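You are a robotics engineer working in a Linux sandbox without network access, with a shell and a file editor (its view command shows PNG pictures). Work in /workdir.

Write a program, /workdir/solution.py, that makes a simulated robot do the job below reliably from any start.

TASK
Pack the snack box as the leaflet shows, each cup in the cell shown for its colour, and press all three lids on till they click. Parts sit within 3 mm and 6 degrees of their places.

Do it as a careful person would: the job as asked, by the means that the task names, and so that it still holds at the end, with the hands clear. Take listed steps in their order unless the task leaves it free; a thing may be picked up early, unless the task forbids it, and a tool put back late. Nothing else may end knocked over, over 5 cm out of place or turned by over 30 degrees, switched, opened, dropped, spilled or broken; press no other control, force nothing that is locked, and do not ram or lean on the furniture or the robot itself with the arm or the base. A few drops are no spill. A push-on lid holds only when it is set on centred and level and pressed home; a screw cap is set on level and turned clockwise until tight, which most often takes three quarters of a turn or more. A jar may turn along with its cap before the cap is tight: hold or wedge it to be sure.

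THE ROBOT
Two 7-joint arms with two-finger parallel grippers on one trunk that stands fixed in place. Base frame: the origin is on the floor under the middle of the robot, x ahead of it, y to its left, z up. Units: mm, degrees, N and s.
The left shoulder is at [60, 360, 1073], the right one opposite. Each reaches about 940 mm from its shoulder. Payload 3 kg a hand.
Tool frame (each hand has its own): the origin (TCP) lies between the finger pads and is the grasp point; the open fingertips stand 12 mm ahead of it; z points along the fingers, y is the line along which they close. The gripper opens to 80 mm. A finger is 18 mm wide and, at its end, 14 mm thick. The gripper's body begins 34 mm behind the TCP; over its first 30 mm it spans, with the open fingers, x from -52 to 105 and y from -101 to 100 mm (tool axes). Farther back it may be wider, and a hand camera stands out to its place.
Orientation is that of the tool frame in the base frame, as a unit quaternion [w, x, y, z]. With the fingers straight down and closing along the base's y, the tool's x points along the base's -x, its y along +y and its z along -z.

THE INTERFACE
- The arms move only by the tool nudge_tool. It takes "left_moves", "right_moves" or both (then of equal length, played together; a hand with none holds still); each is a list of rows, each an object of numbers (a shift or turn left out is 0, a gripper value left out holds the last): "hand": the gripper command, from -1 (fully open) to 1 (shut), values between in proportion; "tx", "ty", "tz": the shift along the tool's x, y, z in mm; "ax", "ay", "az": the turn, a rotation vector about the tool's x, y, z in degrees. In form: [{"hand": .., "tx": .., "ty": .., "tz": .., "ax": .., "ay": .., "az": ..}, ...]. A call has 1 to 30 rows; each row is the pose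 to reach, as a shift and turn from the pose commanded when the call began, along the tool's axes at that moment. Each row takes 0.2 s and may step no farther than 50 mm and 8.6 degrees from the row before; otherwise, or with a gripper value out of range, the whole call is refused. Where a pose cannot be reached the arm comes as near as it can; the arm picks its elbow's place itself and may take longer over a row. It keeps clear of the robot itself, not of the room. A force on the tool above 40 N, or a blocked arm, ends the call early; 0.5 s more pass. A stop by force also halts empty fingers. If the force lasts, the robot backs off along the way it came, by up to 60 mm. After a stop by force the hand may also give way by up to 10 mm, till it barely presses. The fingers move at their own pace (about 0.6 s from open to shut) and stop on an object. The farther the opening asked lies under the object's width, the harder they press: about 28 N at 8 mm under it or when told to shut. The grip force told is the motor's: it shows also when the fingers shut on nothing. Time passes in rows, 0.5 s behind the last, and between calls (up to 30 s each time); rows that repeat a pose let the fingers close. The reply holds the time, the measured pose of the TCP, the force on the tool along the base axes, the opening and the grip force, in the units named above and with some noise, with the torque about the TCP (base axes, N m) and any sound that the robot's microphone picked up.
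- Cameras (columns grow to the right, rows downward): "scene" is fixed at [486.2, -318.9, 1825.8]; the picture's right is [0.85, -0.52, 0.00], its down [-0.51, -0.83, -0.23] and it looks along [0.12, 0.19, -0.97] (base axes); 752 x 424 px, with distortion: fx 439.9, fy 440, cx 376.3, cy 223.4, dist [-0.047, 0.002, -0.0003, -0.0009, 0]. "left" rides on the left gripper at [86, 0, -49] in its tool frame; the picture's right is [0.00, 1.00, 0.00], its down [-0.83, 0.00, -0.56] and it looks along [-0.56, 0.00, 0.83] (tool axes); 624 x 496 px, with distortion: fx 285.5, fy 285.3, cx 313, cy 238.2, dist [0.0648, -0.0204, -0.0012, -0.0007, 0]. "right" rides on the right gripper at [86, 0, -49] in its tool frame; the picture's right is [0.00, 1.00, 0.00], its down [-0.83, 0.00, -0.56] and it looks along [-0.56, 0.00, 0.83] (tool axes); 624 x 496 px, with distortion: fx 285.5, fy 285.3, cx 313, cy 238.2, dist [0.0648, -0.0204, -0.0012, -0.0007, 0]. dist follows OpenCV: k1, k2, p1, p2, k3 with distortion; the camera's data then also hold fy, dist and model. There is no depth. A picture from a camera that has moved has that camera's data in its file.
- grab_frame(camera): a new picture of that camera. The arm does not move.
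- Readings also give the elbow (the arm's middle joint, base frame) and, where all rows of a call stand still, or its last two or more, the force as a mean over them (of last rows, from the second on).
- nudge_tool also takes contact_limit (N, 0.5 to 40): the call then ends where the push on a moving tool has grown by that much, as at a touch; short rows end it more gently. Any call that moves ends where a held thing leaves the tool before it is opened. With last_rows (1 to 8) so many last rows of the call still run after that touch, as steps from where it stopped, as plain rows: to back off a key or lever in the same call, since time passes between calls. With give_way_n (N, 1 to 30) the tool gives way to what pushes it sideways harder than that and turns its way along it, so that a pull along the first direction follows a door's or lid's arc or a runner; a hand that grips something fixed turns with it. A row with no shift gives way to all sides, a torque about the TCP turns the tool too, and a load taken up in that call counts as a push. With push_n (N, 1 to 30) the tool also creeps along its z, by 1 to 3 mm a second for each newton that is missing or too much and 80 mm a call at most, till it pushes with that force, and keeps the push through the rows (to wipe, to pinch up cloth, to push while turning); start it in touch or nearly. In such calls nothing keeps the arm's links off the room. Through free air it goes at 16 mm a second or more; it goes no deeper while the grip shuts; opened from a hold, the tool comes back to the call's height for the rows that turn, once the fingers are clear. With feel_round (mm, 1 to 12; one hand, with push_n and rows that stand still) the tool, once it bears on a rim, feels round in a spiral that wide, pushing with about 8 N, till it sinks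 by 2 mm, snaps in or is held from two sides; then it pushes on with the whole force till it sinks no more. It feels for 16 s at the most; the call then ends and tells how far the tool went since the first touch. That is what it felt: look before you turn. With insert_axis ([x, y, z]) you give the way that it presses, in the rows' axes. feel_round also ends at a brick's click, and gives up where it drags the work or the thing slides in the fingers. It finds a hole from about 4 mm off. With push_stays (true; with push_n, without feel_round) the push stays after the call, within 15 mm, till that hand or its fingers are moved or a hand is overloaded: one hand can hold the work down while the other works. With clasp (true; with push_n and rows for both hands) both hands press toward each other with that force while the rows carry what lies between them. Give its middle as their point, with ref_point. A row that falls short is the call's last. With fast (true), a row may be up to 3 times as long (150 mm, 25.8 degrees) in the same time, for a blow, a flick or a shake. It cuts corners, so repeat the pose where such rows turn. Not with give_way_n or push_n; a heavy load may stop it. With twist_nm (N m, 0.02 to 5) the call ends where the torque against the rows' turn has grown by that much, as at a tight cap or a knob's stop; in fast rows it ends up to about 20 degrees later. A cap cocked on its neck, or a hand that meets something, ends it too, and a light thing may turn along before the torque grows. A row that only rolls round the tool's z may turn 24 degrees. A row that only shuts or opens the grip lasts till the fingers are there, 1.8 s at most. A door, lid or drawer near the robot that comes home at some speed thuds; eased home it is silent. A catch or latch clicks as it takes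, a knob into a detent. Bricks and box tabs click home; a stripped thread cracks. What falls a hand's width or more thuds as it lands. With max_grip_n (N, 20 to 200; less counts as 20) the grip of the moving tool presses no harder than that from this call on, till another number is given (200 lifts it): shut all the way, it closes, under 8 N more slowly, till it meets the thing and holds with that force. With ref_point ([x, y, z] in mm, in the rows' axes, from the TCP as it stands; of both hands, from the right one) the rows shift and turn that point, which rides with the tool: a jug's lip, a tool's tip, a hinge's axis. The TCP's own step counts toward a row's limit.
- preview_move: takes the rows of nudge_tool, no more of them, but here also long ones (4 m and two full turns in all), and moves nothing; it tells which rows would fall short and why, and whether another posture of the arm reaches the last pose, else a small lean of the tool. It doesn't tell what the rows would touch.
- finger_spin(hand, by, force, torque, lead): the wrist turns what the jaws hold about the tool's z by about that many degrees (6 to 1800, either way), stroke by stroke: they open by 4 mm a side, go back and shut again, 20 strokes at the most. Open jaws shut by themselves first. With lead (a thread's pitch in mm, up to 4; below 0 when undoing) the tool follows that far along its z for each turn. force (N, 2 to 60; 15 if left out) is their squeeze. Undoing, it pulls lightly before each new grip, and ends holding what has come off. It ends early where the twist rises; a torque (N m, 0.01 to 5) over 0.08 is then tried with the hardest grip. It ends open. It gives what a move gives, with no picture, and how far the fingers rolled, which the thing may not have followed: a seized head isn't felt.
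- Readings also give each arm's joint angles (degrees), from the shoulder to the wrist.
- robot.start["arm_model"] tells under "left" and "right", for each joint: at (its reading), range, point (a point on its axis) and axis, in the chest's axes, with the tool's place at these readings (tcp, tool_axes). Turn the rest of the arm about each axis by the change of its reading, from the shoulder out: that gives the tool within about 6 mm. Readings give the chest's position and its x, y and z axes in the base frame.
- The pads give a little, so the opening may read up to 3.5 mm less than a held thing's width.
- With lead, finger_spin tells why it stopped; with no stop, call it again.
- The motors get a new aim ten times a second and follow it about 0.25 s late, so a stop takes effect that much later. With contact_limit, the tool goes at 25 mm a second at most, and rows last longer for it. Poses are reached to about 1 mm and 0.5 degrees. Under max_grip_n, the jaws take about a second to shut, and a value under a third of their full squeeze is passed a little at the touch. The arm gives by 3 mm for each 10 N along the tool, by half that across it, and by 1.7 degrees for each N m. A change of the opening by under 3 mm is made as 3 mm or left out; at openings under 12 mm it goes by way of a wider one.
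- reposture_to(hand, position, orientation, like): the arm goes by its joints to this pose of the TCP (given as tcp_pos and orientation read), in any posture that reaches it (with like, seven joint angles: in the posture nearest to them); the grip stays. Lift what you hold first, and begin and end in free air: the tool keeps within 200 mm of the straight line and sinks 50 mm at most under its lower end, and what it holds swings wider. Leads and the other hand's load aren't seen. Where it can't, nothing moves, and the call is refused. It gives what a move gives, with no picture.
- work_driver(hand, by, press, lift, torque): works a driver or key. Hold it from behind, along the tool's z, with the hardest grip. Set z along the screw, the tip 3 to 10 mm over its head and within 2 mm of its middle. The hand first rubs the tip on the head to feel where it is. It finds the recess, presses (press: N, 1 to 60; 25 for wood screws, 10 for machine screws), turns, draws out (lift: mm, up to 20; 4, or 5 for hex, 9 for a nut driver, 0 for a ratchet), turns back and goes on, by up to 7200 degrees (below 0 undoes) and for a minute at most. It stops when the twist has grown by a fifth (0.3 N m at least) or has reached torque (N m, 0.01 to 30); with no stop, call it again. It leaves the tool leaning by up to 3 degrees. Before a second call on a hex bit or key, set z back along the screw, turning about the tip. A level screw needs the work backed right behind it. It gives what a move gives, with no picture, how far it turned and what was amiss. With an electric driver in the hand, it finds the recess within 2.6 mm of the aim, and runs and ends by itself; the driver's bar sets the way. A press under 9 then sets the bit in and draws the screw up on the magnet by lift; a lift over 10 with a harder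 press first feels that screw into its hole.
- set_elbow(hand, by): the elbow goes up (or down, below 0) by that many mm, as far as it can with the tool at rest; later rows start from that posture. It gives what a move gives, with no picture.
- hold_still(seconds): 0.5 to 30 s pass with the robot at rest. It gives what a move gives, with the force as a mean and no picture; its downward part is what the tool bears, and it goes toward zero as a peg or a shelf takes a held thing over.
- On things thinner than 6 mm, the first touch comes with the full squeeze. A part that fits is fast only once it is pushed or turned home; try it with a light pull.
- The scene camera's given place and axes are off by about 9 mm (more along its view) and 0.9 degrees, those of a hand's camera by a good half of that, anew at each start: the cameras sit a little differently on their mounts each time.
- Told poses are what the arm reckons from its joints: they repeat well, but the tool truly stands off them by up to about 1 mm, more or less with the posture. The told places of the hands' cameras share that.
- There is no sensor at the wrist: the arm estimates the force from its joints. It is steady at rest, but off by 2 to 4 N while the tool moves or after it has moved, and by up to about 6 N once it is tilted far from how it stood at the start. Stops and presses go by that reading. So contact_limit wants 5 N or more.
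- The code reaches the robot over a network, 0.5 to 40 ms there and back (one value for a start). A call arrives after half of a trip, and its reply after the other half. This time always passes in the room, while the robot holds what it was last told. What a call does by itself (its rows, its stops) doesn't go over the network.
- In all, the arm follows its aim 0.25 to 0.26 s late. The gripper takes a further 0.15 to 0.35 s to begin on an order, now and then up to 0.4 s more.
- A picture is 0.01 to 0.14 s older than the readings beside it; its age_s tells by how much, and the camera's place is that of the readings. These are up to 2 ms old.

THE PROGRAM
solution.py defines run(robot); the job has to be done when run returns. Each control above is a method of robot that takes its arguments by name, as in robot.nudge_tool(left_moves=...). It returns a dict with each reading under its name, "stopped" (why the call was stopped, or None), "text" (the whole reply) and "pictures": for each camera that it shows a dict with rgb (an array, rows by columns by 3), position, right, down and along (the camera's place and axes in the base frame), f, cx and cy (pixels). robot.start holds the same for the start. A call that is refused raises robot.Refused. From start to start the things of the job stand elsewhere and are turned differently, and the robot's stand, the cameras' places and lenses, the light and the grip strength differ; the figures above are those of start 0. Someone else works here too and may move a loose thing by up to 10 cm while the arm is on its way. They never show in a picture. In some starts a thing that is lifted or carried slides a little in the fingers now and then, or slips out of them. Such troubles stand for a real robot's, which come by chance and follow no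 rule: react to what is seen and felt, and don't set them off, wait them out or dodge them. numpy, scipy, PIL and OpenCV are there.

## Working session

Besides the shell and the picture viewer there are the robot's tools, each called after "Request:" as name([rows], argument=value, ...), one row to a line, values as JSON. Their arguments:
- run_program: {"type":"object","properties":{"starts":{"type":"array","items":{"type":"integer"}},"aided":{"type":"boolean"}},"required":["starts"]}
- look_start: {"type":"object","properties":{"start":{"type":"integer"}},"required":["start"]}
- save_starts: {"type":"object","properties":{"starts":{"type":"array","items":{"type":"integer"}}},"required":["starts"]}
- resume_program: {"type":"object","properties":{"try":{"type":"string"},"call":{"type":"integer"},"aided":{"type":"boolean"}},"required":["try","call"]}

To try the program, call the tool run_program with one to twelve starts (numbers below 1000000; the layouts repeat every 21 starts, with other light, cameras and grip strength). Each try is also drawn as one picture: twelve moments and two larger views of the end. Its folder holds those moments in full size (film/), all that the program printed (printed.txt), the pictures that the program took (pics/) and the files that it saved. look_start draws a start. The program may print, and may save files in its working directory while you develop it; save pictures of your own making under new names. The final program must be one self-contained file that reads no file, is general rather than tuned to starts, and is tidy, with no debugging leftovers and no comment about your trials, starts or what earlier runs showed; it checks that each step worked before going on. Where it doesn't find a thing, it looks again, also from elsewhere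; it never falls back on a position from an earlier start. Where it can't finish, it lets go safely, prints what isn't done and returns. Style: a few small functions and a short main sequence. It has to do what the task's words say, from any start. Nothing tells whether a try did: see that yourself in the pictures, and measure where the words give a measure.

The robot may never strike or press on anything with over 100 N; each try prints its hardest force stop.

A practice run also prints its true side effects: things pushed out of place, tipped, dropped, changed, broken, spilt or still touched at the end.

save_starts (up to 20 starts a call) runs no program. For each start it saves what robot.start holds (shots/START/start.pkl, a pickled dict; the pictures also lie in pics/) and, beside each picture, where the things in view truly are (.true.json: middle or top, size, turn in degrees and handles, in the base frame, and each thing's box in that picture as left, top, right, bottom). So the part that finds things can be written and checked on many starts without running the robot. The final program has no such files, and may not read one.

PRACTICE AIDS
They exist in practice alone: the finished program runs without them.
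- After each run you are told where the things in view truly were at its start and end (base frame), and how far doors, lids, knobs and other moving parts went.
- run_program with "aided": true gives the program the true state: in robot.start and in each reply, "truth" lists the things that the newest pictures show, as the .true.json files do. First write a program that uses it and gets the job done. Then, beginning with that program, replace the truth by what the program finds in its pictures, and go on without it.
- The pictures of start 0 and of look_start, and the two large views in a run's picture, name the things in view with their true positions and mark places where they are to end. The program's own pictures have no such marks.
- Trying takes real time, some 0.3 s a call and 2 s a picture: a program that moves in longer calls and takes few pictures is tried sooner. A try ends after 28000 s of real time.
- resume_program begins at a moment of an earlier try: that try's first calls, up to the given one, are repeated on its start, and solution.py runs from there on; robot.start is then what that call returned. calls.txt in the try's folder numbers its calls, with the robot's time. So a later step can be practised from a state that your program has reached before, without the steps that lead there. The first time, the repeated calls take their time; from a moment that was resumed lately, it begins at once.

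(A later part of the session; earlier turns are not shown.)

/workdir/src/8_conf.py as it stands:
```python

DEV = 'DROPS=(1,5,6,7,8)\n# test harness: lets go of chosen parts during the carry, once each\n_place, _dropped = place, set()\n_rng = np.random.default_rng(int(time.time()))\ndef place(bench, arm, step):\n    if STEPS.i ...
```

View /workdir/tmp/a.jpg

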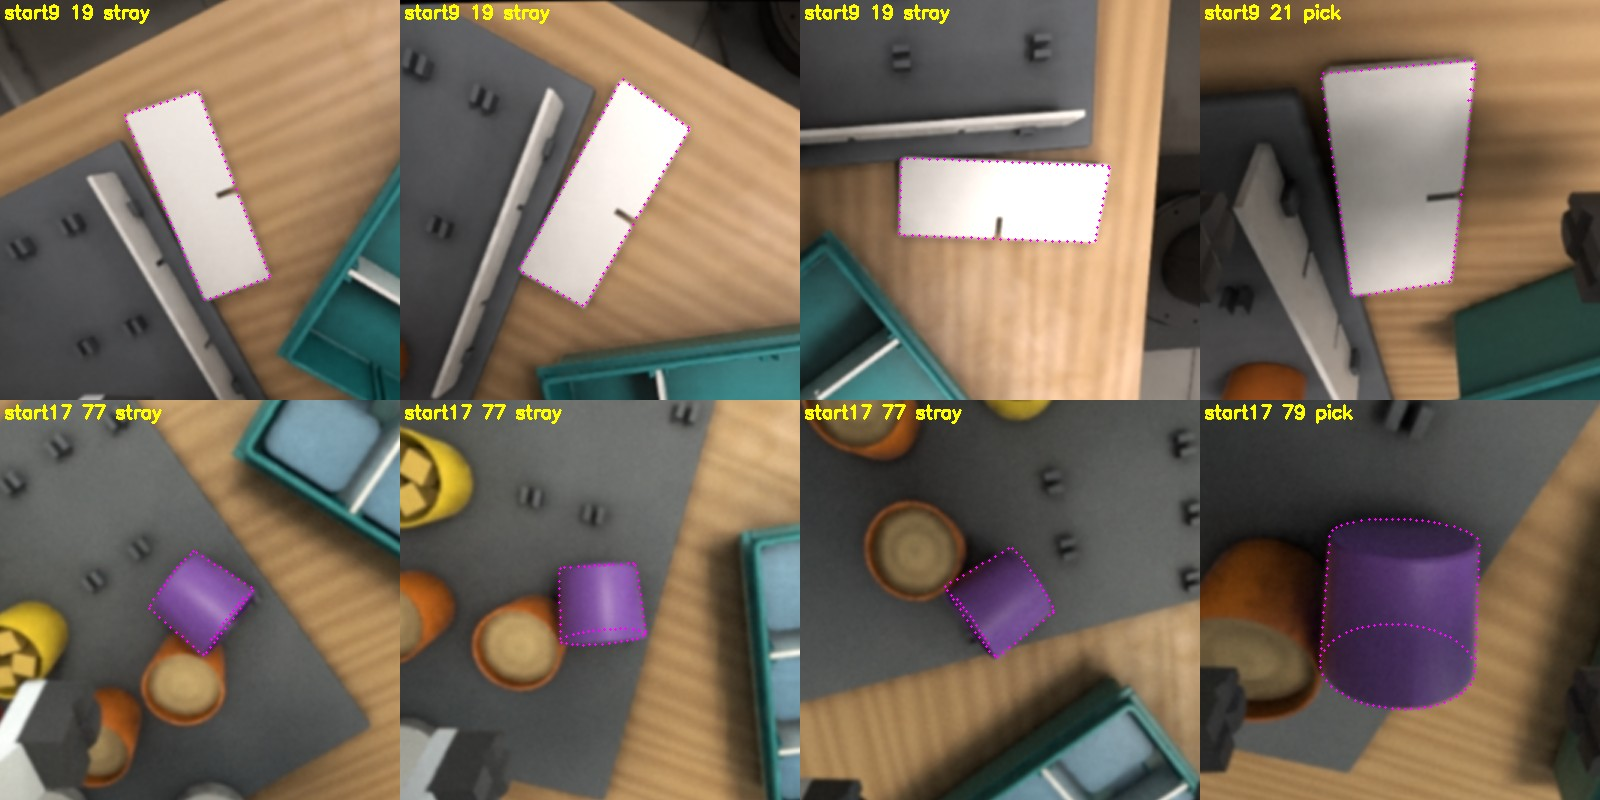

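```bash
cd /workdir; ls; wc -l src/*.py; cat mk.sh; cat src/1_parts.py src/2_vision.py
```

```text
ba.py
base.py
boxdim.py
colstat.py
dev.py
dims.py
drop.txt
ed.py
el.py
ev.py
ex1.py
ex2.py
fk.py
hov.py
hov2.py
inh.py
lg.py
meas.py
mk.sh
mont.py
mv.py
offl.py
pics
pr.sh
rel.py
runs
shots
show.py
solution.py
src
start0
t1.py
t10.py
t11.py
t12.py
t13.py
t2.py
t3.py
t4.py
t5.py
t6.py
t7.py
t8.py
t9.py
tmp
vis0.py
  155 src/1_parts.py
  286 src/2_vision.py
  162 src/3_arm.py
  183 src/4_table.py
  125 src/5_grasp.py
  304 src/6_job.py
    2 src/8_conf.py
   51 src/9_dev.py
 1268 total
# sh mk.sh [python lines for the test harness] [harness file]
cd /workdir; python3 - "$1" "$2" <<'P'
import sys
t=sys.argv[1]+'\n'+(open(sys.argv[2]).read() if sys.argv[2] else '')
open('src/8_conf.py','w').write('\nDEV = '+repr(t)+'\n')
P
cat src/[1-9]*.py > solution.py; python3 -c "import runpy; runpy.run_path('solution.py')"
"""Pack the snack box in the leaflet's order, guided by the two hand cameras.

Poses are 4x4 matrices in mm. A part's origin is the middle of its foot, x its long side.
"""
from dataclasses import dataclass
from itertools import product

import cv2
import numpy as np
from numpy.linalg import inv, norm
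from scipy.spatial.transform import Rotation


class Trouble(Exception):
    """A step did not work out; point is where its part may be looked for."""

    def __init__(self, text, point=None):
        super().__init__(text)
        self.point = point


class Lost(Exception):
    """The job cannot go on."""


# ---------------------------------------------------------------- geometry

def pose(shift=(0, 0, 0), turn=(0, 0, 0)):
    T = np.eye(4)
    T[:3, :3], T[:3, 3] = Rotation.from_rotvec(turn, degrees=True).as_matrix(), shift
    return T


def flat(x, y, z, yaw=0):
    return pose((x, y, z), (0, 0, yaw))


def down(point, yaw, pitch=0):
    """Fingers down with the camera looking toward yaw; pitch raises the camera's side."""
    return flat(*point, yaw) @ pose(turn=(0, 180 + pitch, 0))


def raised(T, by):
    return pose((0, 0, by)) @ T


def backed(T, by):
    return T @ pose((0, 0, -by))


def apply(T, points):
    return np.asarray(points, float) @ T[:3, :3].T + T[:3, 3]


def screw(T):
    """Shift and rotation vector of a pose."""
    return np.r_[T[:3, 3], Rotation.from_matrix(T[:3, :3]).as_rotvec(degrees=True)]


def gap(A, B):
    """How far two poses lie apart, a degree counting as a millimetre."""
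    return norm(screw(inv(A) @ B))


def heading(T):
    return np.degrees(np.arctan2(-T[0, 1], T[1, 1]))


def tilt(T):
    return np.degrees(np.arccos(np.clip(T[2, 2], -1, 1)))


def azimuth(vector):
    return np.degrees(np.arctan2(vector[1], vector[0]))


def wrap(angle, middle=0):
    return (angle - middle + 180) % 360 - 180 + middle


def unit(vector):
    return vector / norm(vector)


def slab(length, width, z0, z1, radius=0.0, x=0.0, y=0.0, taper=0.0):
    """Corners of a prism with rounded upright edges, its foot narrower by taper."""
    a = np.radians(np.add.outer([0, 90, 180, 270], np.linspace(0, 90, 2 + int(radius / 2.5))))
    hubs = np.array([[1, 1], [-1, 1], [-1, -1], [1, -1]]) * [length / 2 - radius, width / 2 - radius]
    rings = [(hubs[:, None] + [x, y] + r * np.dstack([np.cos(a), np.sin(a)])).reshape(-1, 2)
             for r in (radius - taper, radius)]
    return np.vstack([np.c_[ring, np.full(len(ring), z)] for ring, z in zip(rings, (z0, z1))])


# ---------------------------------------------------------------- the parts

TABLE, TRAY = 740.0, 8.0
RIM, FLOOR, DECK = 54.0, 4.0, 24.0  # above the box's foot: its rim, its floor, the blocks' top

# hue, half the hue range, least saturation
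COLOURS = {"teal": (174, 22, .3), "blue": (204, 20, .15), "red": (2, 13, .55),
           "orange": (23, 10, .6), "yellow": (45, 13, .58), "green": (98, 32, .28),
           "purple": (276, 40, .22), "wood": (31, 14, .24)}

# pieces: convex outlines; width and tips: what the jaws close on, and how high they end
@dataclass(frozen=True, eq=False)
class Kind:
    name: str
    colour: str
    pieces: list
    height: float
    width: float
    tips: float
    round: bool = False
    notches: tuple = ()

    @property
    def middle(self):
        return pose((0, 0, self.height / 2))

    @property
    def body(self):
        return self.pieces + [LID_DOME] * (self is LID)


def cup(name, colour):
    return Kind(name, colour, [slab(52, 52, 0, 43.6, 26, taper=3)], 44, 51, 33, True)


BOX = Kind("box", "teal", [slab(204, 138, 0, 53.2, 5), slab(213.8, 147.8, 40.2, 43.4)], 50, 3, 45.5)
SHORT = Kind("short divider", "white", [slab(130, 3, 0, 48)], 48, 3, 30, notches=[(0, 0, 42)])
LONG = Kind("long divider", "white", [slab(196, 3, 0, 27.5)], 27.5, 3, 9, notches=[(33, 0, 6), (-33, 0, 6)])
BLOCK = Kind("cooling block", "blue", [slab(50, 58, 0, 18.3, 9, x) for x in (38, -38)]
             + [slab(60, 29.7, 0, 18.3)], 20, 30, 10)
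OLIVE, CHEESE = cup("olive cup", "purple"), cup("cheese cup", "yellow")
CUCUMBER, PEPPER = cup("cucumber cup", "green"), cup("pepper cup", "red")
POT = cup("hummus pot", "orange")
DIP_LID = Kind("dip lid", "white", [slab(57.6, 57.6, 0, 11.5, 28.8)], 12, 58, 2, True)
LID = Kind("box lid", "teal", [slab(70.5, 15.7, 39, 58.3, 2.5)], 60, 15.7, 43)
LID_DOME = slab(213, 147, 0, 40, 5)
DIVIDERS, CUPS, LIDS = (SHORT, LONG), (OLIVE, CHEESE, CUCUMBER, PEPPER, POT), (DIP_LID, LID)


def centre(kind, T):
    return (T @ kind.middle)[:3, 3]


def hand_pieces(opening):
    """The fingers, the gripper's body and its camera as blocks in the tool frame."""
    fingers = [slab(wide, thick, z0, z1, y=side * (opening / 2 + out))
               for side in (1, -1)
               for wide, thick, z0, z1, out in ((18, 14, -7, 12, 7), (20, 14, -16, -7, 13),
                                                (21, 18, -36, -16, 17.5))]
    return fingers + [slab(64, 202, -90, -35), slab(104, 50, -90, -48),
                      slab(45, 50, -80, -34, x=83)]


# ---------------------------------------------------------------- seeing

class View:
    """An undistorted hand camera picture, with the hand's pose when it was taken."""

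    def __init__(self, picture, arm):
        self.arm, self.hand = arm, arm.pose
        self.K = np.array([[picture["f"], 0, picture["cx"]],
                           [0, picture.get("fy", picture["f"]), picture["cy"]], [0, 0, 1]])
        size = picture["rgb"].shape[1::-1]
        u, v = cv2.initUndistortRectifyMap(self.K, np.array(picture.get("dist", [0] * 5), float),
                                           None, self.K, size, cv2.CV_32FC1)
        rgb = cv2.remap(picture["rgb"].astype(np.float32) / 255, u, v, cv2.INTER_LINEAR)
        self.rgb = cv2.GaussianBlur(rgb, (0, 0), .7)
        self.open = ((u > 4) & (v > 4) & (u < size[0] - 5) & (v < size[1] - 5)).astype(np.float32)
        self.masks = {}
        self.hide(hand_pieces(arm.opening)[:-2], self.hand, 8 if arm.calibrated else 40)

    def project(self, points, mount=None):
        camera = self.hand @ (self.arm.mount if mount is None else mount)
        rays = (points - camera[:3, 3]) @ camera[:3, :3] @ self.K.T
        return rays[..., :2] / np.maximum(rays[..., 2:], 1)

    def hide(self, pieces, T, margin=8):
        """Leave out what these pieces cover."""
        for piece in pieces:
            if apply(inv(self.hand @ self.arm.mount) @ T, piece)[:, 2].max() > 0:
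                hull = cv2.convexHull(np.clip(self.project(apply(T, piece)), -9e3, 9e3).astype(np.int32))
                cv2.fillConvexPoly(self.open, hull, 0)
                cv2.polylines(self.open, [hull], True, 0, margin)

    def mask(self, colour):
        """How well each pixel matches a colour, from 0 to 1."""
        if colour not in self.masks:
            hue, sat, value = cv2.split(cv2.cvtColor(self.rgb, cv2.COLOR_RGB2HSV))
            if colour == "white":
                fits = np.clip((self.paleness(value) - .5) / .4, 0, 1) * np.clip(3.5 - 10 * sat, 0, 1)
            else:
                middle, span, least = COLOURS[colour]
                fits = (np.clip(3 - 3 * abs(wrap(hue - middle)) / span, 0, 1)
                        * np.clip((sat - least) / .12 + .5, 0, 1))
            if colour == "blue":
                fits *= np.clip((self.paleness(value) - .2) / .25, 0, 1)
            self.masks[colour] = fits.astype(np.float32)
        return self.masks[colour]

    def paleness(self, value):
        """Each pixel's weakest channel against the brightness of the table."""
        wood = value[self.mask("wood") > .9]
        return self.rgb.min(2) / np.median(wood if wood.size > 2000 else value)

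    def overhead(self, colour, grid):
        """The colour's mask at these points of the room, NaN where they are not in sight."""
        pixels = self.project(grid)
        return np.where(sample(self.open, pixels) > .99, sample(self.mask(colour), pixels), np.nan)


def sample(image, pixels):
    return cv2.remap(image, np.clip(pixels, -9, 9e3).astype(np.float32), None, cv2.INTER_LINEAR)


def border(view, pieces, T, mount):
    """Points round the pieces' picture, their normals, and a pixel's distance outside it."""
    points, normals, lines = [], [], []
    for piece in pieces:
        pixels = np.clip(view.project(apply(T, piece), mount), -900, 1500)
        a = cv2.convexHull(pixels.astype(np.float32), returnPoints=False)[:, 0]
        b = np.roll(a, -1)
        length = norm(pixels[b] - pixels[a], axis=1) + 1e-9
        out = (pixels[b] - pixels[a])[:, ::-1] * [1, -1] / length[:, None]
        count = (length / 2.5 + .8).astype(int)
        side = np.repeat(range(len(a)), count)
        part = ((np.arange(len(side)) - (count.cumsum() - count)[side] + .5) / count[side])[:, None]
        points.append(piece[a[side]] * (1 - part) + piece[b[side]] * part)
        normals.append(out[side])
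        lines.append((out, (out * pixels[a]).sum(1)))

    def beyond(pixels):
        return np.min([(pixels @ out.T - offset).max(1) for out, offset in lines], axis=0)

    points, normals = np.vstack(points), np.vstack(normals)
    outer = beyond(view.project(apply(T, points), mount)) > -.1
    return points[outer], normals[outer], beyond


def outline(view, kind, T, reach=0, mount=None):
    """Points where the part's colour may end: its silhouette and, as shaded sides lose their
    colour, the edge of its top. Sides too narrow to tell the two apart are left out."""
    points, normals, beyond = border(view, kind.pieces, T, mount)
    outer = np.ones(len(points), bool)
    pixels = view.project(apply(T, points), mount)
    keep = points[:, 2] > 20  # the box's foot is lost in its shadow
    if kind is not BOX:
        top, top_normals, beyond_top = border(view, [p[len(p) // 2:] for p in kind.pieces], T, mount)
        top_pixels = view.project(apply(T, top), mount)
        side = np.r_[beyond_top(pixels), -beyond(top_pixels)]
        points, normals = np.vstack([points, top]), np.vstack([normals, top_normals])
        pixels, outer = np.vstack([pixels, top_pixels]), np.r_[outer, np.zeros(len(top), bool)]
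        keep = (side > reach + 2) | outer & ((side < .7) | (reach == 0))
    if len(pixels):
        keep = keep & (sample(view.open, pixels[None])[0] > .99)
    return points[keep], pixels[keep], normals[keep], outer[keep]


def edge_offsets(view, colour, pixels, normals, reach):
    """How far out along each normal the colour ends; NaN where no such edge is near."""
    steps = np.arange(-reach - 3, reach + 3.1, .5)
    line = pixels[:, None] + steps[:, None] * normals[:, None]
    rgb, inside = sample(view.rgb, line), sample(view.mask(colour), line)
    own = (rgb * inside[..., None] ** 2).sum((0, 1)) + 1e-6
    own, ground = own / norm(own), rgb[:, 12:] / (norm(rgb[:, 12:], axis=2, keepdims=True) + 1e-6)
    apart = own - (.6 if colour == "white" else .97) * (ground @ own)[..., None] * ground
    change = ((rgb[:, 4:-8] - rgb[:, 8:-4]) * apart).sum(2).clip(0)
    ends = np.maximum(inside[:, :-12], inside[:, 3:-9]) - np.minimum(inside[:, 12:], inside[:, 9:-3])
    ends *= sample(view.open, line)[:, 6:-6]
    steps, rows = steps[6:-6], np.arange(len(pixels))
    best = np.argmax(change * ends * np.exp(-.5 * (steps / reach) ** 2), axis=1).clip(1, len(steps) - 2)
    before, peak, after = (change[rows, best + k] for k in (-1, 0, 1))
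    finer = np.clip((before - after) / np.minimum(2 * (before - 2 * peak + after), -1e-6), -1, 1)
    return np.where((ends[rows, best] > .25) & (peak > .004), steps[best] + finer / 2, np.nan)


def match(view, kind, T, reach, mount=None):
    """Outline points, their normals and the edge pixels found for them."""
    points, pixels, normals, _ = outline(view, kind, T, reach, mount)
    if not len(points):
        return points, normals, pixels
    offsets = edge_offsets(view, kind.colour, pixels, normals, reach)
    found = np.isfinite(offsets)
    return points[found], normals[found], (pixels + offsets[:, None] * normals)[found]


def evidence(view, kind, T):
    """How many outline points the picture bears out, and how many it should."""
    _, pixels, normals, outer = outline(view, kind, T)
    if outer.sum() < 20:
        return 0, 1
    return min(outer.sum(), np.sum(abs(edge_offsets(view, kind.colour, pixels, normals, 3)) < 2)), outer.sum()


def support(view, kind, T):
    return np.divide(*evidence(view, kind, T))


def align(kind, views, model, spread, reaches):
    """Parameters that put the outline on the edges; model maps them to (pose, camera mount)."""
    x, spread = np.zeros(len(spread)), np.array(spread, float) + 1e-4
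    for reach in reaches:
        T, mount = model(x)
        matches = [match(view, kind, T, reach, mount) for view in views]

        def misfit(x):
            T, mount = model(x)
            return np.concatenate([((view.project(apply(T, points), mount) - edges) * normals).sum(1)
                                   for view, (points, normals, edges) in zip(views, matches)])

        r = misfit(x)
        J = np.array([(misfit(x + step) - r) * 100 for step in np.eye(len(x)) / 100]).T
        move = np.zeros(len(x))
        for scale in (reach, reach / 2, reach / 3, reach / 3):
            weighted = J.T * .4 / (1 + ((r + J @ move) / scale) ** 2)
            move = -np.linalg.solve(weighted @ J + np.diag(spread ** -2), weighted @ r + x / spread ** 2)
        x = x + move
    return model(x)


def fit(kind, T, views, spread, reaches=(8, 5, 3, 2), about=None):
    """Refine a part's pose; spread is its freedom in shift and turn, in the frame about."""
    about = T if about is None else about
    rest = inv(about) @ T
    return align(kind, views, lambda x: (about @ pose(x[:3], x[3:]) @ rest, None), spread, reaches)[0]


def levelled(kind, T):
    """The pose with a nearly upright axis made upright, or None where the part leans."""
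    turn = np.cross(np.round(T[2, :3] / 1.9), T[2, :3])
    if abs(T[2, :3]).max() < np.cos(np.radians(4)):
        return None
    return T @ kind.middle @ pose(turn=np.degrees(turn)) @ inv(kind.middle)


def slid_along(kind, T, views):
    """Move a divider's pose along its length to where most of its outline is borne out."""
    def score(T):
        return sum(2 * found - total for found, total in (evidence(view, kind, T) for view in views))

    return max((T @ pose((x, 0, 0)) for x in sorted(range(-64, 65, 4), key=abs)), key=score)


def settle(kind, T, views):
    """Refine the pose of a loose part, which may lean on something."""
    if kind is BOX:
        return fit(kind, T, views, (20, 20, .3 if views[0].arm.calibrated else 15, 0, 0, 10), (16, 16, 8, 5, 3, 2))
    lean = 1 if (kind in DIVIDERS or kind is LID) and tilt(T) < 4 else 10
    spread = (10, 10, lean / 2, lean, lean, 0 if kind.round else 8)
    T = fit(kind, T, views, spread, (10, 8, 5, 3, 2), T @ kind.middle)
    if kind in DIVIDERS:
        T = slid_along(kind, T, views)
    level = levelled(kind, T)
    if level is None:
        return fit(kind, T, views, spread, (5, 3, 2), T @ kind.middle)
    return fit(kind, level, views, (5, 5, lean / 4, 0, 0, 0 if kind.round else 3), (5, 3, 2), pose(centre(kind, level)))


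def stencil(kind, T, cell):
    """Weights that respond to the border of a part seen from above."""
    pieces = [apply(T, piece)[:, :2] for piece in kind.pieces]
    half = int((norm(np.vstack(pieces), axis=1).max() + 7) / cell)
    top = np.zeros((2 * half + 1,) * 2, np.uint8)
    for piece in pieces:
        cv2.fillConvexPoly(top, cv2.convexHull(((piece / cell + half) * 16).astype(np.int32)), 1, shift=4)
    band = cv2.getStructuringElement(cv2.MORPH_ELLIPSE, (7, 7))
    inner, outer = top - cv2.erode(top, band), cv2.dilate(top, band) - top
    return (inner / inner.sum() - outer / outer.sum()).astype(np.float32)


def table_grid(middle, radius, cell, z):
    x, y = np.meshgrid(*(np.arange(m - radius, m + radius, cell) for m in middle[:2]))
    return np.dstack([x, y, np.full(x.shape, z)])


def candidates(kind, views, middle, radius, rest):
    """Rough poses at which the pictures suggest a part that rests like that."""
    cell, standing = 3 if kind is BOX else 1.5, tilt(rest) < 45
    grid = table_grid(middle, radius, cell, apply(rest, (0, 0, kind.height))[2])
    seen = np.array([view.overhead(kind.colour, grid) for view in views])
    top = (np.nansum(seen, 0) / np.isfinite(seen).sum(0).clip(1)).astype(np.float32)
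    yaws = [0] if kind.round and standing else np.arange(-90, 90, 2 if kind.width < 5 and standing else 6)
    scores = np.array([cv2.filter2D(top, -1, stencil(kind, flat(0, 0, 0, yaw) @ rest, cell)) for yaw in yaws])
    score = scores.max(0)
    for _ in range(8):
        at = np.unravel_index(score.argmax(), score.shape)
        if score[at] < .15:
            break
        yield flat(*grid[at][:2], 0, yaws[scores[:, at[0], at[1]].argmax()]) @ rest
        score[norm(grid - grid[at], axis=2) < 25] = 0


def belief(kind, T, views):
    shares = [support(view, kind, T) for view in views if in_sight(view, kind, T)] or [0]
    return np.mean(shares) / 2 + max(shares) / 2


def detect(kinds, views, middle, radius, foot=TABLE + TRAY):
    """The standing parts of these kinds that the pictures show, as (kind, pose), the surest first."""
    found = [(kind, settle(kind, T, views))
             for kind in kinds for T in candidates(kind, views, middle, radius, flat(0, 0, foot))]
    found = [(belief(kind, T, views), kind, T) for kind, T in found
             if kind is BOX or abs(T[2, 3] - foot) < 14]
    parts = []
    for share, kind, T in sorted(found, key=lambda item: -item[0]):
        if share > .62 and not any(covers(*part, centre(kind, T)) for part in parts):
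            parts.append((kind, T))
    return parts


def stray_poses(kind, views, middle, radius):
    """Poses that a part may have come to: standing or lying, on the table or on other things."""
    half = np.vstack(kind.pieces)[:, 1].max()
    lying = pose((0, 0, half), (88, 0, 0)) @ inv(kind.middle)
    for rest, ground in product([np.eye(4)] + [lying] * (kind not in LIDS), (4, 30, 56)):
        turns = [(0, 0, 0)] + [(0, 180, 0)] * (kind in CUPS and rest is not lying)
        turns += [(0, turn, 0) for turn in (90, 180, 270) if kind in CUPS and rest is lying]
        for T, turn in product(candidates(kind, views, middle, radius, raised(rest, TABLE + ground)), turns):
            T = T @ kind.middle @ pose(turn=turn)
            yield settle(kind, fit(kind, T @ inv(kind.middle), views, [15] * 6, (20, 14, 10, 6, 4), T), views)


def right_way_up(kind, T, views):
    """Of a fallen divider's two poses, the one that has the notches where the pictures do."""
    def filled(T):
        return np.nansum([view.overhead("white", apply(T, [kind.notches])) for view in views])

    return min(T, T @ pose((0, 0, kind.height), (180, 0, 0)), key=filled) if kind.notches and tilt(T) > 20 else T


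def in_sight(view, kind, T):
    corners = view.project(apply(T, np.vstack(kind.pieces)))
    return sample(view.open, corners[None]).mean() > .7


def covers(kind, T, point, margin=15):
    """Whether a point lies in the part or just beside it."""
    half = (*np.vstack(kind.pieces).max(0)[:2], kind.height / 2)
    return np.all(abs(apply(inv(T @ kind.middle), point)) < np.add(half, margin))
```

```bash
cd /workdir; cat src/3_arm.py src/4_table.py
```

```text
# ---------------------------------------------------------------- moving

ROW = ("tx", "ty", "tz", "ax", "ay", "az")
CLEAR = TABLE + 82  # all that stands on the table ends below this height
AIM = 34  # the camera looks across the fingers at this angle
SPAN = 712  # the wrist gets this far from the shoulder
HAND = np.vstack(hand_pieces(80))


class Arm:
    """One arm with its gripper and camera."""

    def __init__(self, robot, side):
        self.robot, self.side, self.sign = robot, side, 1 if side == "left" else -1
        self.read(robot.start)
        picture, camera = robot.start["pictures"][side], np.eye(4)
        camera[:3] = np.transpose([picture[key] for key in ("right", "down", "along", "position")])
        self.mount = pose(*screw(inv(self.pose) @ camera).reshape(2, 3))
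        self.shoulder = np.add(robot.start["chest position"], robot.start["arm_model"][side]["point"][1])
        self.aim, self.load, self.calibrated, self.clicked = self.pose, None, False, False
        self.far, self.wall = np.inf, -np.inf

    def read(self, reply):
        w, x, y, z = reply[f"{self.side}_orientation"]
        turn = Rotation.from_quat([x, y, z, w]).as_rotvec(degrees=True)
        self.pose = pose(reply[f"{self.side}_tcp_pos"], turn)
        self.opening, self.elbow = reply[f"{self.side}_opening"], np.array(reply[f"{self.side}_elbow"])
        self.joints = reply[f"{self.side}_joint angles"]

    def send(self, rows, **options):
        """Play rows; True where they ended at a touch that was asked for."""
        reply = self.robot.nudge_tool(**{f"{self.side}_moves": rows}, **options)
        self.read(reply)
        stop = reply["stopped"] or ""
        aim = self.aim @ pose(*np.reshape([rows[-1].get(key, 0) for key in ROW], (2, 3)))
        trust = 1 if stop or gap(aim, self.pose) > 3 or "push_n" in options else .2
        self.aim = aim @ pose(*screw(inv(aim) @ self.pose).reshape(2, 3) * trust)
        self.clicked |= "snap" in str(reply.get("heard"))
        if self.load and ("left the tool" in stop or self.opening < max(self.load.width - 5, 1.2)):
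            self.load = None
            raise Trouble(f"it slipped out of the {self.side} hand", self.pose[:3, 3])
        if stop and "as was asked" not in stop:
            raise Trouble(stop)
        return bool(stop)

    def wrist(self, T):
        """The wrist's middle, from the shoulder, its axis and the forearm's direction at this pose."""
        hub = flange = T[:3, 3] - 207 * T[:3, 2] - self.shoulder
        for _ in range(3):
            span, level = norm(hub), norm(hub[:2])
            bend = .21 + np.arccos(min(1, (span ** 2 + 393 ** 2 - 327 ** 2) / (2 * 393 * span)))
            slope = np.arctan2(hub[2], level) - bend
            forearm = unit(np.array([*hub[:2] / level, np.tan(slope)]))
            axis = unit(np.cross(forearm, T[:3, 2]))
            hub = flange - 88 * np.cross(T[:3, 2], axis)
        return hub, axis, forearm

    def twist(self, T):
        """The last joint's angle from the middle of its range."""
        across = self.wrist(T)[1] @ T[:3, :3]
        return wrap(np.degrees(np.arctan2(-across[0], across[1])) + 45 * self.sign)

    def bearing(self, point):
        return azimuth(point[:2] - self.shoulder[:2])

    def strain(self, T):
        """How far a pose lies beyond easy reach or past the parts, toward the leaflet or the wall."""
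        x, y, z = apply(T, HAND).T
        hub, axis, forearm = self.wrist(T)
        bend, swivel = np.degrees(np.arccos(np.clip(
            [forearm @ T[:3, 2], axis @ unit(np.cross((0, 0, 1), hub))], -1, 1)))
        return np.clip([norm(hub) - SPAN, abs(self.twist(T)) - 150, 1.5 * (24 - bend), swivel - 110,
                        max(x - .8 * (z - TABLE)) - self.far, self.wall - min(y)], 0, None).sum()

    def drawn_in(self, T, span):
        """The nearest pose at which the wrist is no farther out than that."""
        hub = self.wrist(T)[0]
        return pose(-unit(hub) * (1, 1, 0) * 1.1 * max(0, norm(hub) - span)) @ T

    def path(self, goal, pace):
        """Poses on the straight way to a goal, turning about the vertical the way the wrist can."""
        start, way = self.aim, goal[:3, 3] - self.aim[:3, 3]
        _, _, z, w = Rotation.from_matrix((goal @ inv(start))[:3, :3]).as_quat()
        swing = wrap(2 * np.degrees(np.arctan2(z, w)), self.twist(goal) - self.twist(start))
        lean = screw(inv(flat(0, 0, 0, swing) @ start) @ goal)[3:]
        angle = abs(swing) + norm(lean)
        count = 1 + int(max(norm(way) / pace + angle / 16, angle / 8))
        for part in np.arange(1, count) / count:
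            T = flat(0, 0, 0, swing * part) @ start @ pose(turn=lean * part)
            T[:3, 3] = start[:3, 3] + way * part
            yield self.drawn_in(T, SPAN + 4)
        yield from (goal, goal)

    def move(self, goal, pace=40, **options):
        """Go straight to a pose, pace mm to a row; True where a touch ended the move."""
        for _ in range(5):
            rows = [dict(zip(ROW, screw(inv(self.aim) @ T).tolist())) for T in self.path(goal, pace)]
            if self.send(rows[:21], **options):
                return True
            if len(rows) <= 21:
                break
        return False

    def reach(self, goal, pace=15):
        self.move(goal, pace)
        if gap(self.pose, goal) > 3.5:
            raise Trouble(f"the {self.side} arm falls short of a pose")

    def lifted(self, T):
        """That pose, high enough for the hand and its load to pass over the table's things."""
        points = np.vstack([HAND, apply(self.load.held, np.vstack(self.load.kind.body))]) if self.load else HAND
        return raised(T, max(0, CLEAR - apply(T, points)[:, 2].min()))

    def travel(self, goal):
        near = gap(self.aim, pose((*goal[:2, 3], self.aim[2, 3])) @ pose(turn=screw(goal)[3:])) < 20
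        for T in [] if near else [self.lifted(self.aim), self.lifted(goal)]:
            if min(gap(T, self.aim), gap(T, goal)) > 2:
                self.move(T, 25 if self.load else 40)
        self.move(goal, 25 if self.load else 40)
        if self.joints[5] < 12:
            self.unwind(goal)
        if abs(np.cross(unit(self.wrist(goal)[0] * (1, 1, 0)), self.elbow - self.shoulder)[2]) > 45:
            self.read(self.robot.set_elbow(hand=self.side, by=100))
            self.aim = self.pose

    def unwind(self, goal):
        """Bring a wrist that has flipped over back to its usual posture."""
        high = raised(self.lifted(goal), 80)
        self.move(raised(self.aim, 80))
        x, y, z, w = Rotation.from_matrix(high[:3, :3]).as_quat()
        self.read(self.robot.reposture_to(hand=self.side, position=high[:3, 3].tolist(), orientation=[w, x, y, z],
                                          like=list(self.robot.start[f"{self.side}_joint angles"])))
        self.aim = self.pose
        self.move(goal, 25)

    def grip(self, opening):
        self.load = None
        self.send([{"hand": float(np.clip(1 - opening / 40, -1, 1))}] * 3)

    def look(self):
        return View(self.robot.grab_frame(camera=self.side)["pictures"][self.side], self)

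    def vantage(self, point, distance, turns=(0, -60, -120, -170, 60), steepest=10):
        """A steep view of a point that is in easy reach."""
        def view(turn, slant):
            T = down(point, self.bearing(point) + turn * self.sign, AIM - slant)
            return pose(point - apply(T @ self.mount, (0, 0, distance + max(0, slant - AIM) * 5))) @ T

        def cost(choice):
            T = view(*choice)
            return (self.strain(T) + choice[1] + abs(self.twist(T) - self.twist(self.aim)) / 30
                    + max(0, 360 - norm(self.wrist(T)[0])) / 4)

        return self.drawn_in(view(*min(product(turns, range(steepest, 65, 5)), key=cost)), SPAN)

    def look_from(self, T):
        if self.opening < 75:
            self.move(self.lifted(self.aim))
            self.grip(80)
        self.travel(T)
        return self.look()

# ---------------------------------------------------------------- the table

LOOSE = (SHORT, LONG, BLOCK, OLIVE, CHEESE, CUCUMBER, PEPPER, POT, DIP_LID, LID)


class Bench:
    """Both arms and what they have found out about the table."""

    def __init__(self, robot):
        self.left, self.right = self.arms = Arm(robot, "left"), Arm(robot, "right")
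        self.box, self.looker, self.last_seen = None, None, None
        self.loose, self.packed, self.tried = [], [], []

    def home(self, arm):
        """A pose out of the other arm's way, with the box in view."""
        x, y = (620, 0) if self.box is None else self.box[:2, 3]
        return down((max(540, x - 60), y + 20 + 350 * arm.sign, TABLE + 230), -90 * arm.sign, -12)

    def other(self, arm):
        return self.left if arm is self.right else self.right

    def use(self, arm):
        """Take the other arm out of this one's way."""
        other = self.other(arm)
        if gap(self.home(other), other.pose) > 30:
            other.travel(self.home(other))
        return arm

    def arm_for(self, point):
        return self.use(self.left if point[1] > self.box[1, 3] else self.right)

    def things(self):
        return [(BOX, self.box)] + self.loose + [(step.kind, self.box @ step.slot) for step in self.packed]

    def obstacles(self):
        return np.vstack([apply(T, edges(kind.body)) for kind, T in self.things()])

    def in_box(self, T):
        return np.all(abs(apply(inv(self.box), T[:3, 3])[:2]) < (112, 79))

    def forget(self, kind, T):
        self.loose = [(k, other) for k, other in self.loose
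                      if k.colour != kind.colour or not covers(kind, T, centre(k, other))]


def box_shift(bench, view):
    """Where the picture shows the box, if that is close to where it stood."""
    T = fit(BOX, bench.box, [view], (3, 3, 0, 0, 0, 1), (8, 5, 3, 2, 2))
    note("box", BOX, T, [view], bench.box)
    return T if view.arm.calibrated and support(view, BOX, T) > .5 else None


def find_box(bench, arm):
    """Look for the box where it was last seen, then from farther away."""
    spots = [(650, 0, 380), (520, 0, 380), (780, 0, 380), (650, 150 * arm.sign, 380)]
    if bench.box is not None:
        spots.insert(0, (*bench.box[:2, 3], 230))
    for x, y, distance in spots:
        view = arm.look_from(arm.vantage(np.array([x, y, TABLE + 40]), distance))
        T = None if bench.box is None else box_shift(bench, view)
        for T in [T] if T is not None else [T for _, T in detect([BOX], [view], (x, y), 350, TABLE)]:
            ahead = -90 if bench.box is None else heading(bench.box)
            bench.box = flat(*T[:2, 3], TABLE, heading(T) + 180 * (abs(wrap(heading(T) - ahead)) > 90))
            bench.looker = arm
            note("found", BOX, bench.box, [view])
            return view
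    raise Lost("the box is not to be seen")


def calibrate(bench, arm):
    """Find how the camera sits on the hand from several views of the box."""
    told = arm.mount
    for _ in range(3):
        find_box(bench, bench.use(arm))
        middle = apply(bench.box, (0, 0, 40))
        aside = apply(flat(0, 0, 0, arm.bearing(middle)), (0, 100, 0))
        views = [arm.look_from(arm.vantage(middle + side * aside, distance, [turn], slant))
                 for turn, slant, distance, side in (
                     (60, 20, 210, 0), (0, 34, 300, 0), (0, 20, 250, 1), (0, 20, 250, -1),
                     (0, 4, 190, 0), (-60, 20, 210, 0), (-120, 14, 230, 0), (-170, 20, 210, 0))]
        box, arm.mount = align(
            BOX, views, lambda x: (bench.box @ flat(*x[:2], 0, x[2]), told @ pose(x[3:6], x[6:])),
            (15, 15, 3, 6, 6, 12, 1, 1, 1), (30, 20, 12, 8, 5, 3, 2, 2))
        note("calib", BOX, box, views)
        if min(support(view, BOX, box) for view in views) > .6:
            bench.box, arm.calibrated = box, True
            return
        arm.mount = told
    raise Lost(f"the {arm.side} camera's pictures of the box do not agree")


def survey(bench, arm, middle):
    """Pictures of this arm's side of the table."""
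    bench.use(arm)
    return [arm.look_from(arm.vantage(np.array([middle[0] + x, middle[1] + y * arm.sign, TABLE]), 330, [0]))
            for x, y in ((-80, 220), (-60, 340), (120, 340), (100, 220))]


def take_stock(bench, arm, views, middle):
    """Note the loose parts that the pictures of this arm's side show."""
    bench.loose = [(kind, T) for kind, T in bench.loose if (T[1, 3] - middle[1]) * arm.sign < 0]
    for kind, T in detect(LOOSE, views, middle + (30, 290 * arm.sign), 380):
        if not bench.in_box(T) and on_table(views, T):
            bench.forget(kind, T)
            bench.loose.append((kind, T))
    note("loose", [(k.name, desc(T)) for k, T in bench.loose])


def on_table(views, T):
    """Whether the table's top shows on most sides of a pose."""
    grid = table_grid(T[:2, 3], 300, 10, TABLE)
    wood = np.nan_to_num([view.overhead("wood", grid) for view in views]).mean(0) > .3
    hull = cv2.convexHull(grid[wood][:, :2].astype(np.float32)) if wood.sum() > 2 else None
    return hull is not None and cv2.pointPolygonTest(hull, tuple(T[:2, 3]), True) > -20


# ---------------------------------------------------------------- making the box reachable

def overreach(bench, box):
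    """How far the box's cells lie beyond the reach of upright hands."""
    cells = apply(box, list(product((-67, 67), (-34, 34), [0])))
    return max(0, max(norm((cells - arm.shoulder)[:, :2], axis=1).max() for arm in bench.arms) - 775)


def free_place(bench, views):
    """The nearest pose of the box, on bare table, at which both arms reach all its cells."""
    grid = table_grid(bench.box[:2, 3], 450, 5, TABLE)
    seen = np.nan_to_num([view.overhead("wood", grid) for view in views]).max(0)
    under_box = np.all(abs(apply(inv(bench.box), grid)[..., :2]) < (122, 89), axis=2)
    taken = cv2.medianBlur(((seen < .5) & ~under_box).astype(np.float32), 3)
    foot = np.array(list(product(np.linspace(-116, 116, 30), np.linspace(-83, 83, 22), [0])))

    def cost(step):
        stages = [pose((step[0] * part, step[1] * part, 0)) @ bench.box @ flat(0, 0, 0, step[2] * part)
                  for part in (.5, 1)]
        blocked = sum(sample(taken, (apply(T, foot) - grid[0, 0])[None, :, :2] / 5).sum() for T in stages)
        return overreach(bench, stages[1]) + 1.5 * blocked + .15 * norm(step[:2]) + .4 * abs(step[2])

    x, y, turn = min(product(range(-250, 30, 10), range(-120, 121, 10), (-24, -12, 0, 12, 24)), key=cost)
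    return pose((x, y, 0)) @ bench.box @ flat(0, 0, 0, turn)


def bring_box(bench, goal):
    """Slide the box to a pose, holding it by its wall."""
    holds = [down((x, y, BOX.tips + 12), yaw + flip) for flip in (0, 180)
             for x, y, yaw in ((0, 67.5, 0), (0, -67.5, 0), (100.5, 30, 90), (-100.5, -30, 90),
                               (100.5, -30, 90), (-100.5, 30, 90))]

    def cost(choice):
        arm, grasp = choice
        return sum(10 * arm.strain(raised(T @ grasp, 30)) + abs(arm.twist(T @ grasp)) / 30
                   + (T @ grasp)[0, 3] / 30 + abs(grasp[0, 3]) / 30 for T in (bench.box, goal))

    arm, grasp = min(product(bench.arms, holds), key=cost)
    find_box(bench, bench.use(arm))
    arm.travel(raised(bench.box @ grasp, 30))
    arm.grip(34)
    if not arm.move(bench.box @ grasp, 6, contact_limit=7):
        arm.grip(0)
        arm.move(raised(goal @ grasp, .5), 10, contact_limit=12)
        bench.box = flat(*(arm.pose @ inv(grasp))[:2, 3], TABLE, heading(arm.pose @ inv(grasp)))
        arm.grip(24)
    arm.move(raised(arm.aim, 40))
    find_box(bench, arm)


def prepare(bench):
    """Find the box and the parts, bring the box within reach and calibrate the cameras on it."""
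    first = find_box(bench, bench.use(bench.left))
    middle = bench.box[:2, 3]
    views = {arm: survey(bench, arm, middle) for arm in bench.arms}
    goal = free_place(bench, [first] + views[bench.left] + views[bench.right])
    note("bring", desc(bench.box), overreach(bench, bench.box), desc(goal), overreach(bench, goal))
    for _ in range(3):
        if overreach(bench, bench.box) - overreach(bench, goal) > 12:
            bring_box(bench, goal)
    for arm in bench.arms:
        calibrate(bench, arm)
        take_stock(bench, arm, views[arm], middle)
    x, y, _ = np.transpose([T[:3, 3] for _, T in bench.things()])
    for arm in bench.arms:
        arm.far, arm.wall = max(x) + 60, min(y) - 110
```

```bash
cd /workdir; cat src/5_grasp.py
```

```text
# ---------------------------------------------------------------- choosing a hold

HOPELESS = 200  # no hold is tried that costs more


def edges(pieces):
    """Points along the rims and sides of prisms."""
    points = []
    for piece in pieces:
        rings = piece.reshape(2, -1, 3)
        for a, b in zip(rings.swapaxes(0, 1), np.roll(rings, 1, axis=1).swapaxes(0, 1)):
            rims = np.linspace(a, b, 1 + int(norm(a[1] - b[1]) / 4), endpoint=False)
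            points.append(np.linspace(rims[:, 0], rims[:, 1], 3).reshape(-1, 3))
    return np.vstack(points)


def clearance(hand, opening, obstacles):
    """The hand's least distance from the obstacles, negative where it hits one."""
    points = apply(inv(hand), obstacles[norm(obstacles - hand[:3, 3], axis=1) < 160])
    return min(np.maximum(piece.min(0) - points, points - piece.max(0)).max(1).min(initial=50)
               for piece in hand_pieces(opening))


def awkwardness(bench, arm, hand, width, obstacles):
    """What speaks against closing the fingers at this pose."""
    hub, axis, _ = arm.wrist(hand)
    offsets = obstacles - arm.shoulder - hub
    along = offsets @ axis
    wrist = np.maximum(norm(offsets - np.outer(along, axis), axis=1) - 60, abs(along - 37) - 100).min()
    body = apply(hand, np.vstack(hand_pieces(0)[6:]))[:, 2].min() - TABLE - TRAY
    room = min(wrist, body, clearance(hand, width + 16, obstacles))
    return (4 * arm.strain(hand) + 3 * max(0, 6 - room) + 20 * max(0, -room) + abs(arm.twist(hand)) / 90
            + 25 * sum(gap(hand, tried) < 12 for tried in bench.tried))


def hold(kind, pitch=0, aside=0):
    """The hand's pose on a part that it holds from above."""
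    return down((-aside, 0, kind.tips + overhang(pitch)), 0, pitch)


def overhang(pitch):
    """How far the fingertips of a pitched hand reach below its grasp point."""
    return 12 * np.cos(np.radians(pitch)) + 9 * abs(np.sin(np.radians(pitch)))


def plan_drop(arm, kind, held, place):
    """What the best turn of the part in its place costs, and that turn."""
    def cost(turn):
        hand = place @ turn @ inv(held)
        return 3 * arm.strain(hand) + abs(wrap(heading(hand) - arm.bearing(hand[:3, 3]))) / 30

    best = min((flat(0, 0, 0, turn) for turn in ((45, 135, 225, 315) if kind.round else (0, 180))), key=cost)
    return cost(best), best


def top_holds(bench, arm, step, asides=(0,)):
    """Holds from above, each with what it costs to set the part down with it."""
    kind = step.kind
    holds = [(hold(kind, pitch, aside), .3 * pitch + abs(aside) / 4)
             for pitch in range(0, 45 if kind.round else 25, 5) for aside in asides]
    return [(grasp, cost + plan_drop(arm, kind, inv(grasp), bench.box @ step.slot)[0]) for grasp, cost in holds]


def plan_grasp(bench, arm, step, T):
    """The part's pose, turned as suits the hand, and the hold that leaves the hand most room."""
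    kind, obstacles = step.kind, bench.obstacles()

    def cost(choice):
        turn, (grasp, drop) = choice
        hand = T @ flat(0, 0, 0, turn) @ grasp
        return (awkwardness(bench, arm, hand, kind.width, obstacles) + drop
                + 15 * abs(hand[2, 1]) + 15 * max(0, -hand[2, 0]))

    choice = min(product(range(0, 360, 10 if kind.round else 180),
                         top_holds(bench, arm, step)), key=cost)
    note("grasp", choice[0], round(np.degrees(np.arcsin(choice[1][0][2, 0]))), round(cost(choice)))
    if cost(choice) > HOPELESS:
        raise Lost(f"the {kind.name} is out of the hands' reach")
    return T @ flat(0, 0, 0, choice[0]), choice[1][0]


def side_holds(kind, T):
    """Poses of a hand that takes up a fallen cup near its foot, or a divider by its edges."""
    for flip, pitch in product((0, 180), (0, 15, 30, 45)):
        if kind.round:
            yield down(apply(T, (0, 0, 14)), azimuth(T[:3, 2]) + flip, pitch), 48
            continue
        for x in (-56, -40, 40, 56) + (-85, 85) * (kind is LONG):
            ends = apply(T, [(x, 0, 0), (x, 0, kind.height)])
            point = (*ends[:, :2].mean(0), ends[:, 2].min() - 4.5 + overhang(pitch))
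            yield down(point, azimuth(T[:3, 0]) + flip, pitch), norm(np.diff(ends[:, :2], axis=0))


def meetings(bench, giver, side, grasp):
    """Poses of a part in the air at which the two holds lean apart, each toward its own arm."""
    across, up = unit(grasp[:3, 2] - side[:3, 2]) * giver.sign, -unit(grasp[:3, 2] + side[:3, 2])
    turn = np.eye(4)
    turn[:3, :3] = np.cross(across, up), across, up
    return [flat(x, bench.box[1, 3] + y * giver.sign, TABLE + 190, yaw) @ pose(turn=(0, lean, 0)) @ turn
            for x, y, yaw, lean in product((560, 620), (0, 110), (-30, 0, 30), (0, 20))]


def plan_handover(bench, giver, step, T):
    """The first hand's hold and its width, the second hand's hold and turn, and where they meet."""
    kind, taker, obstacles = step.kind, bench.other(giver), bench.obstacles()
    holds = top_holds(bench, taker, step, [0] if kind.round else [0, 20, -20])
    sides = [(awkwardness(bench, giver, hand, width, obstacles), inv(T) @ hand, width)
             for hand, width in side_holds(kind, T)]
    plans = []
    for first, side, width in sorted(sides, key=lambda item: item[0])[:8]:
        fingers = apply(side, edges(hand_pieces(width + 16)))
        turns = azimuth(side[:3, 1]) + np.arange(0, 360, 90) if kind.round else (0, 180)
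        for (grasp, drop), turn in product(holds, [flat(0, 0, 0, turn) for turn in turns]):
            room = clearance(turn @ grasp, kind.width + 16, fingers)
            if room > 3:
                plans += [(first + drop + max(0, 10 - room) + 10 * abs(side[2, 2])
                           + 4 * giver.strain(at @ side) + 4 * taker.strain(at @ turn @ grasp)
                           + taker.strain(backed(at @ turn @ grasp, 110)),
                           side, width, grasp, turn, at) for at in meetings(bench, giver, side, turn @ grasp)]
    cost, *plan = min(plans, key=lambda plan: plan[0], default=[np.inf])
    note("handover", round(cost, 1), [round(s[0]) for s in sides], *[screw(p) for p in plan if np.ndim(p)])
    if cost > HOPELESS:
        raise Lost(f"the fallen {kind.name} is out of the hands' reach")
    return plan
```

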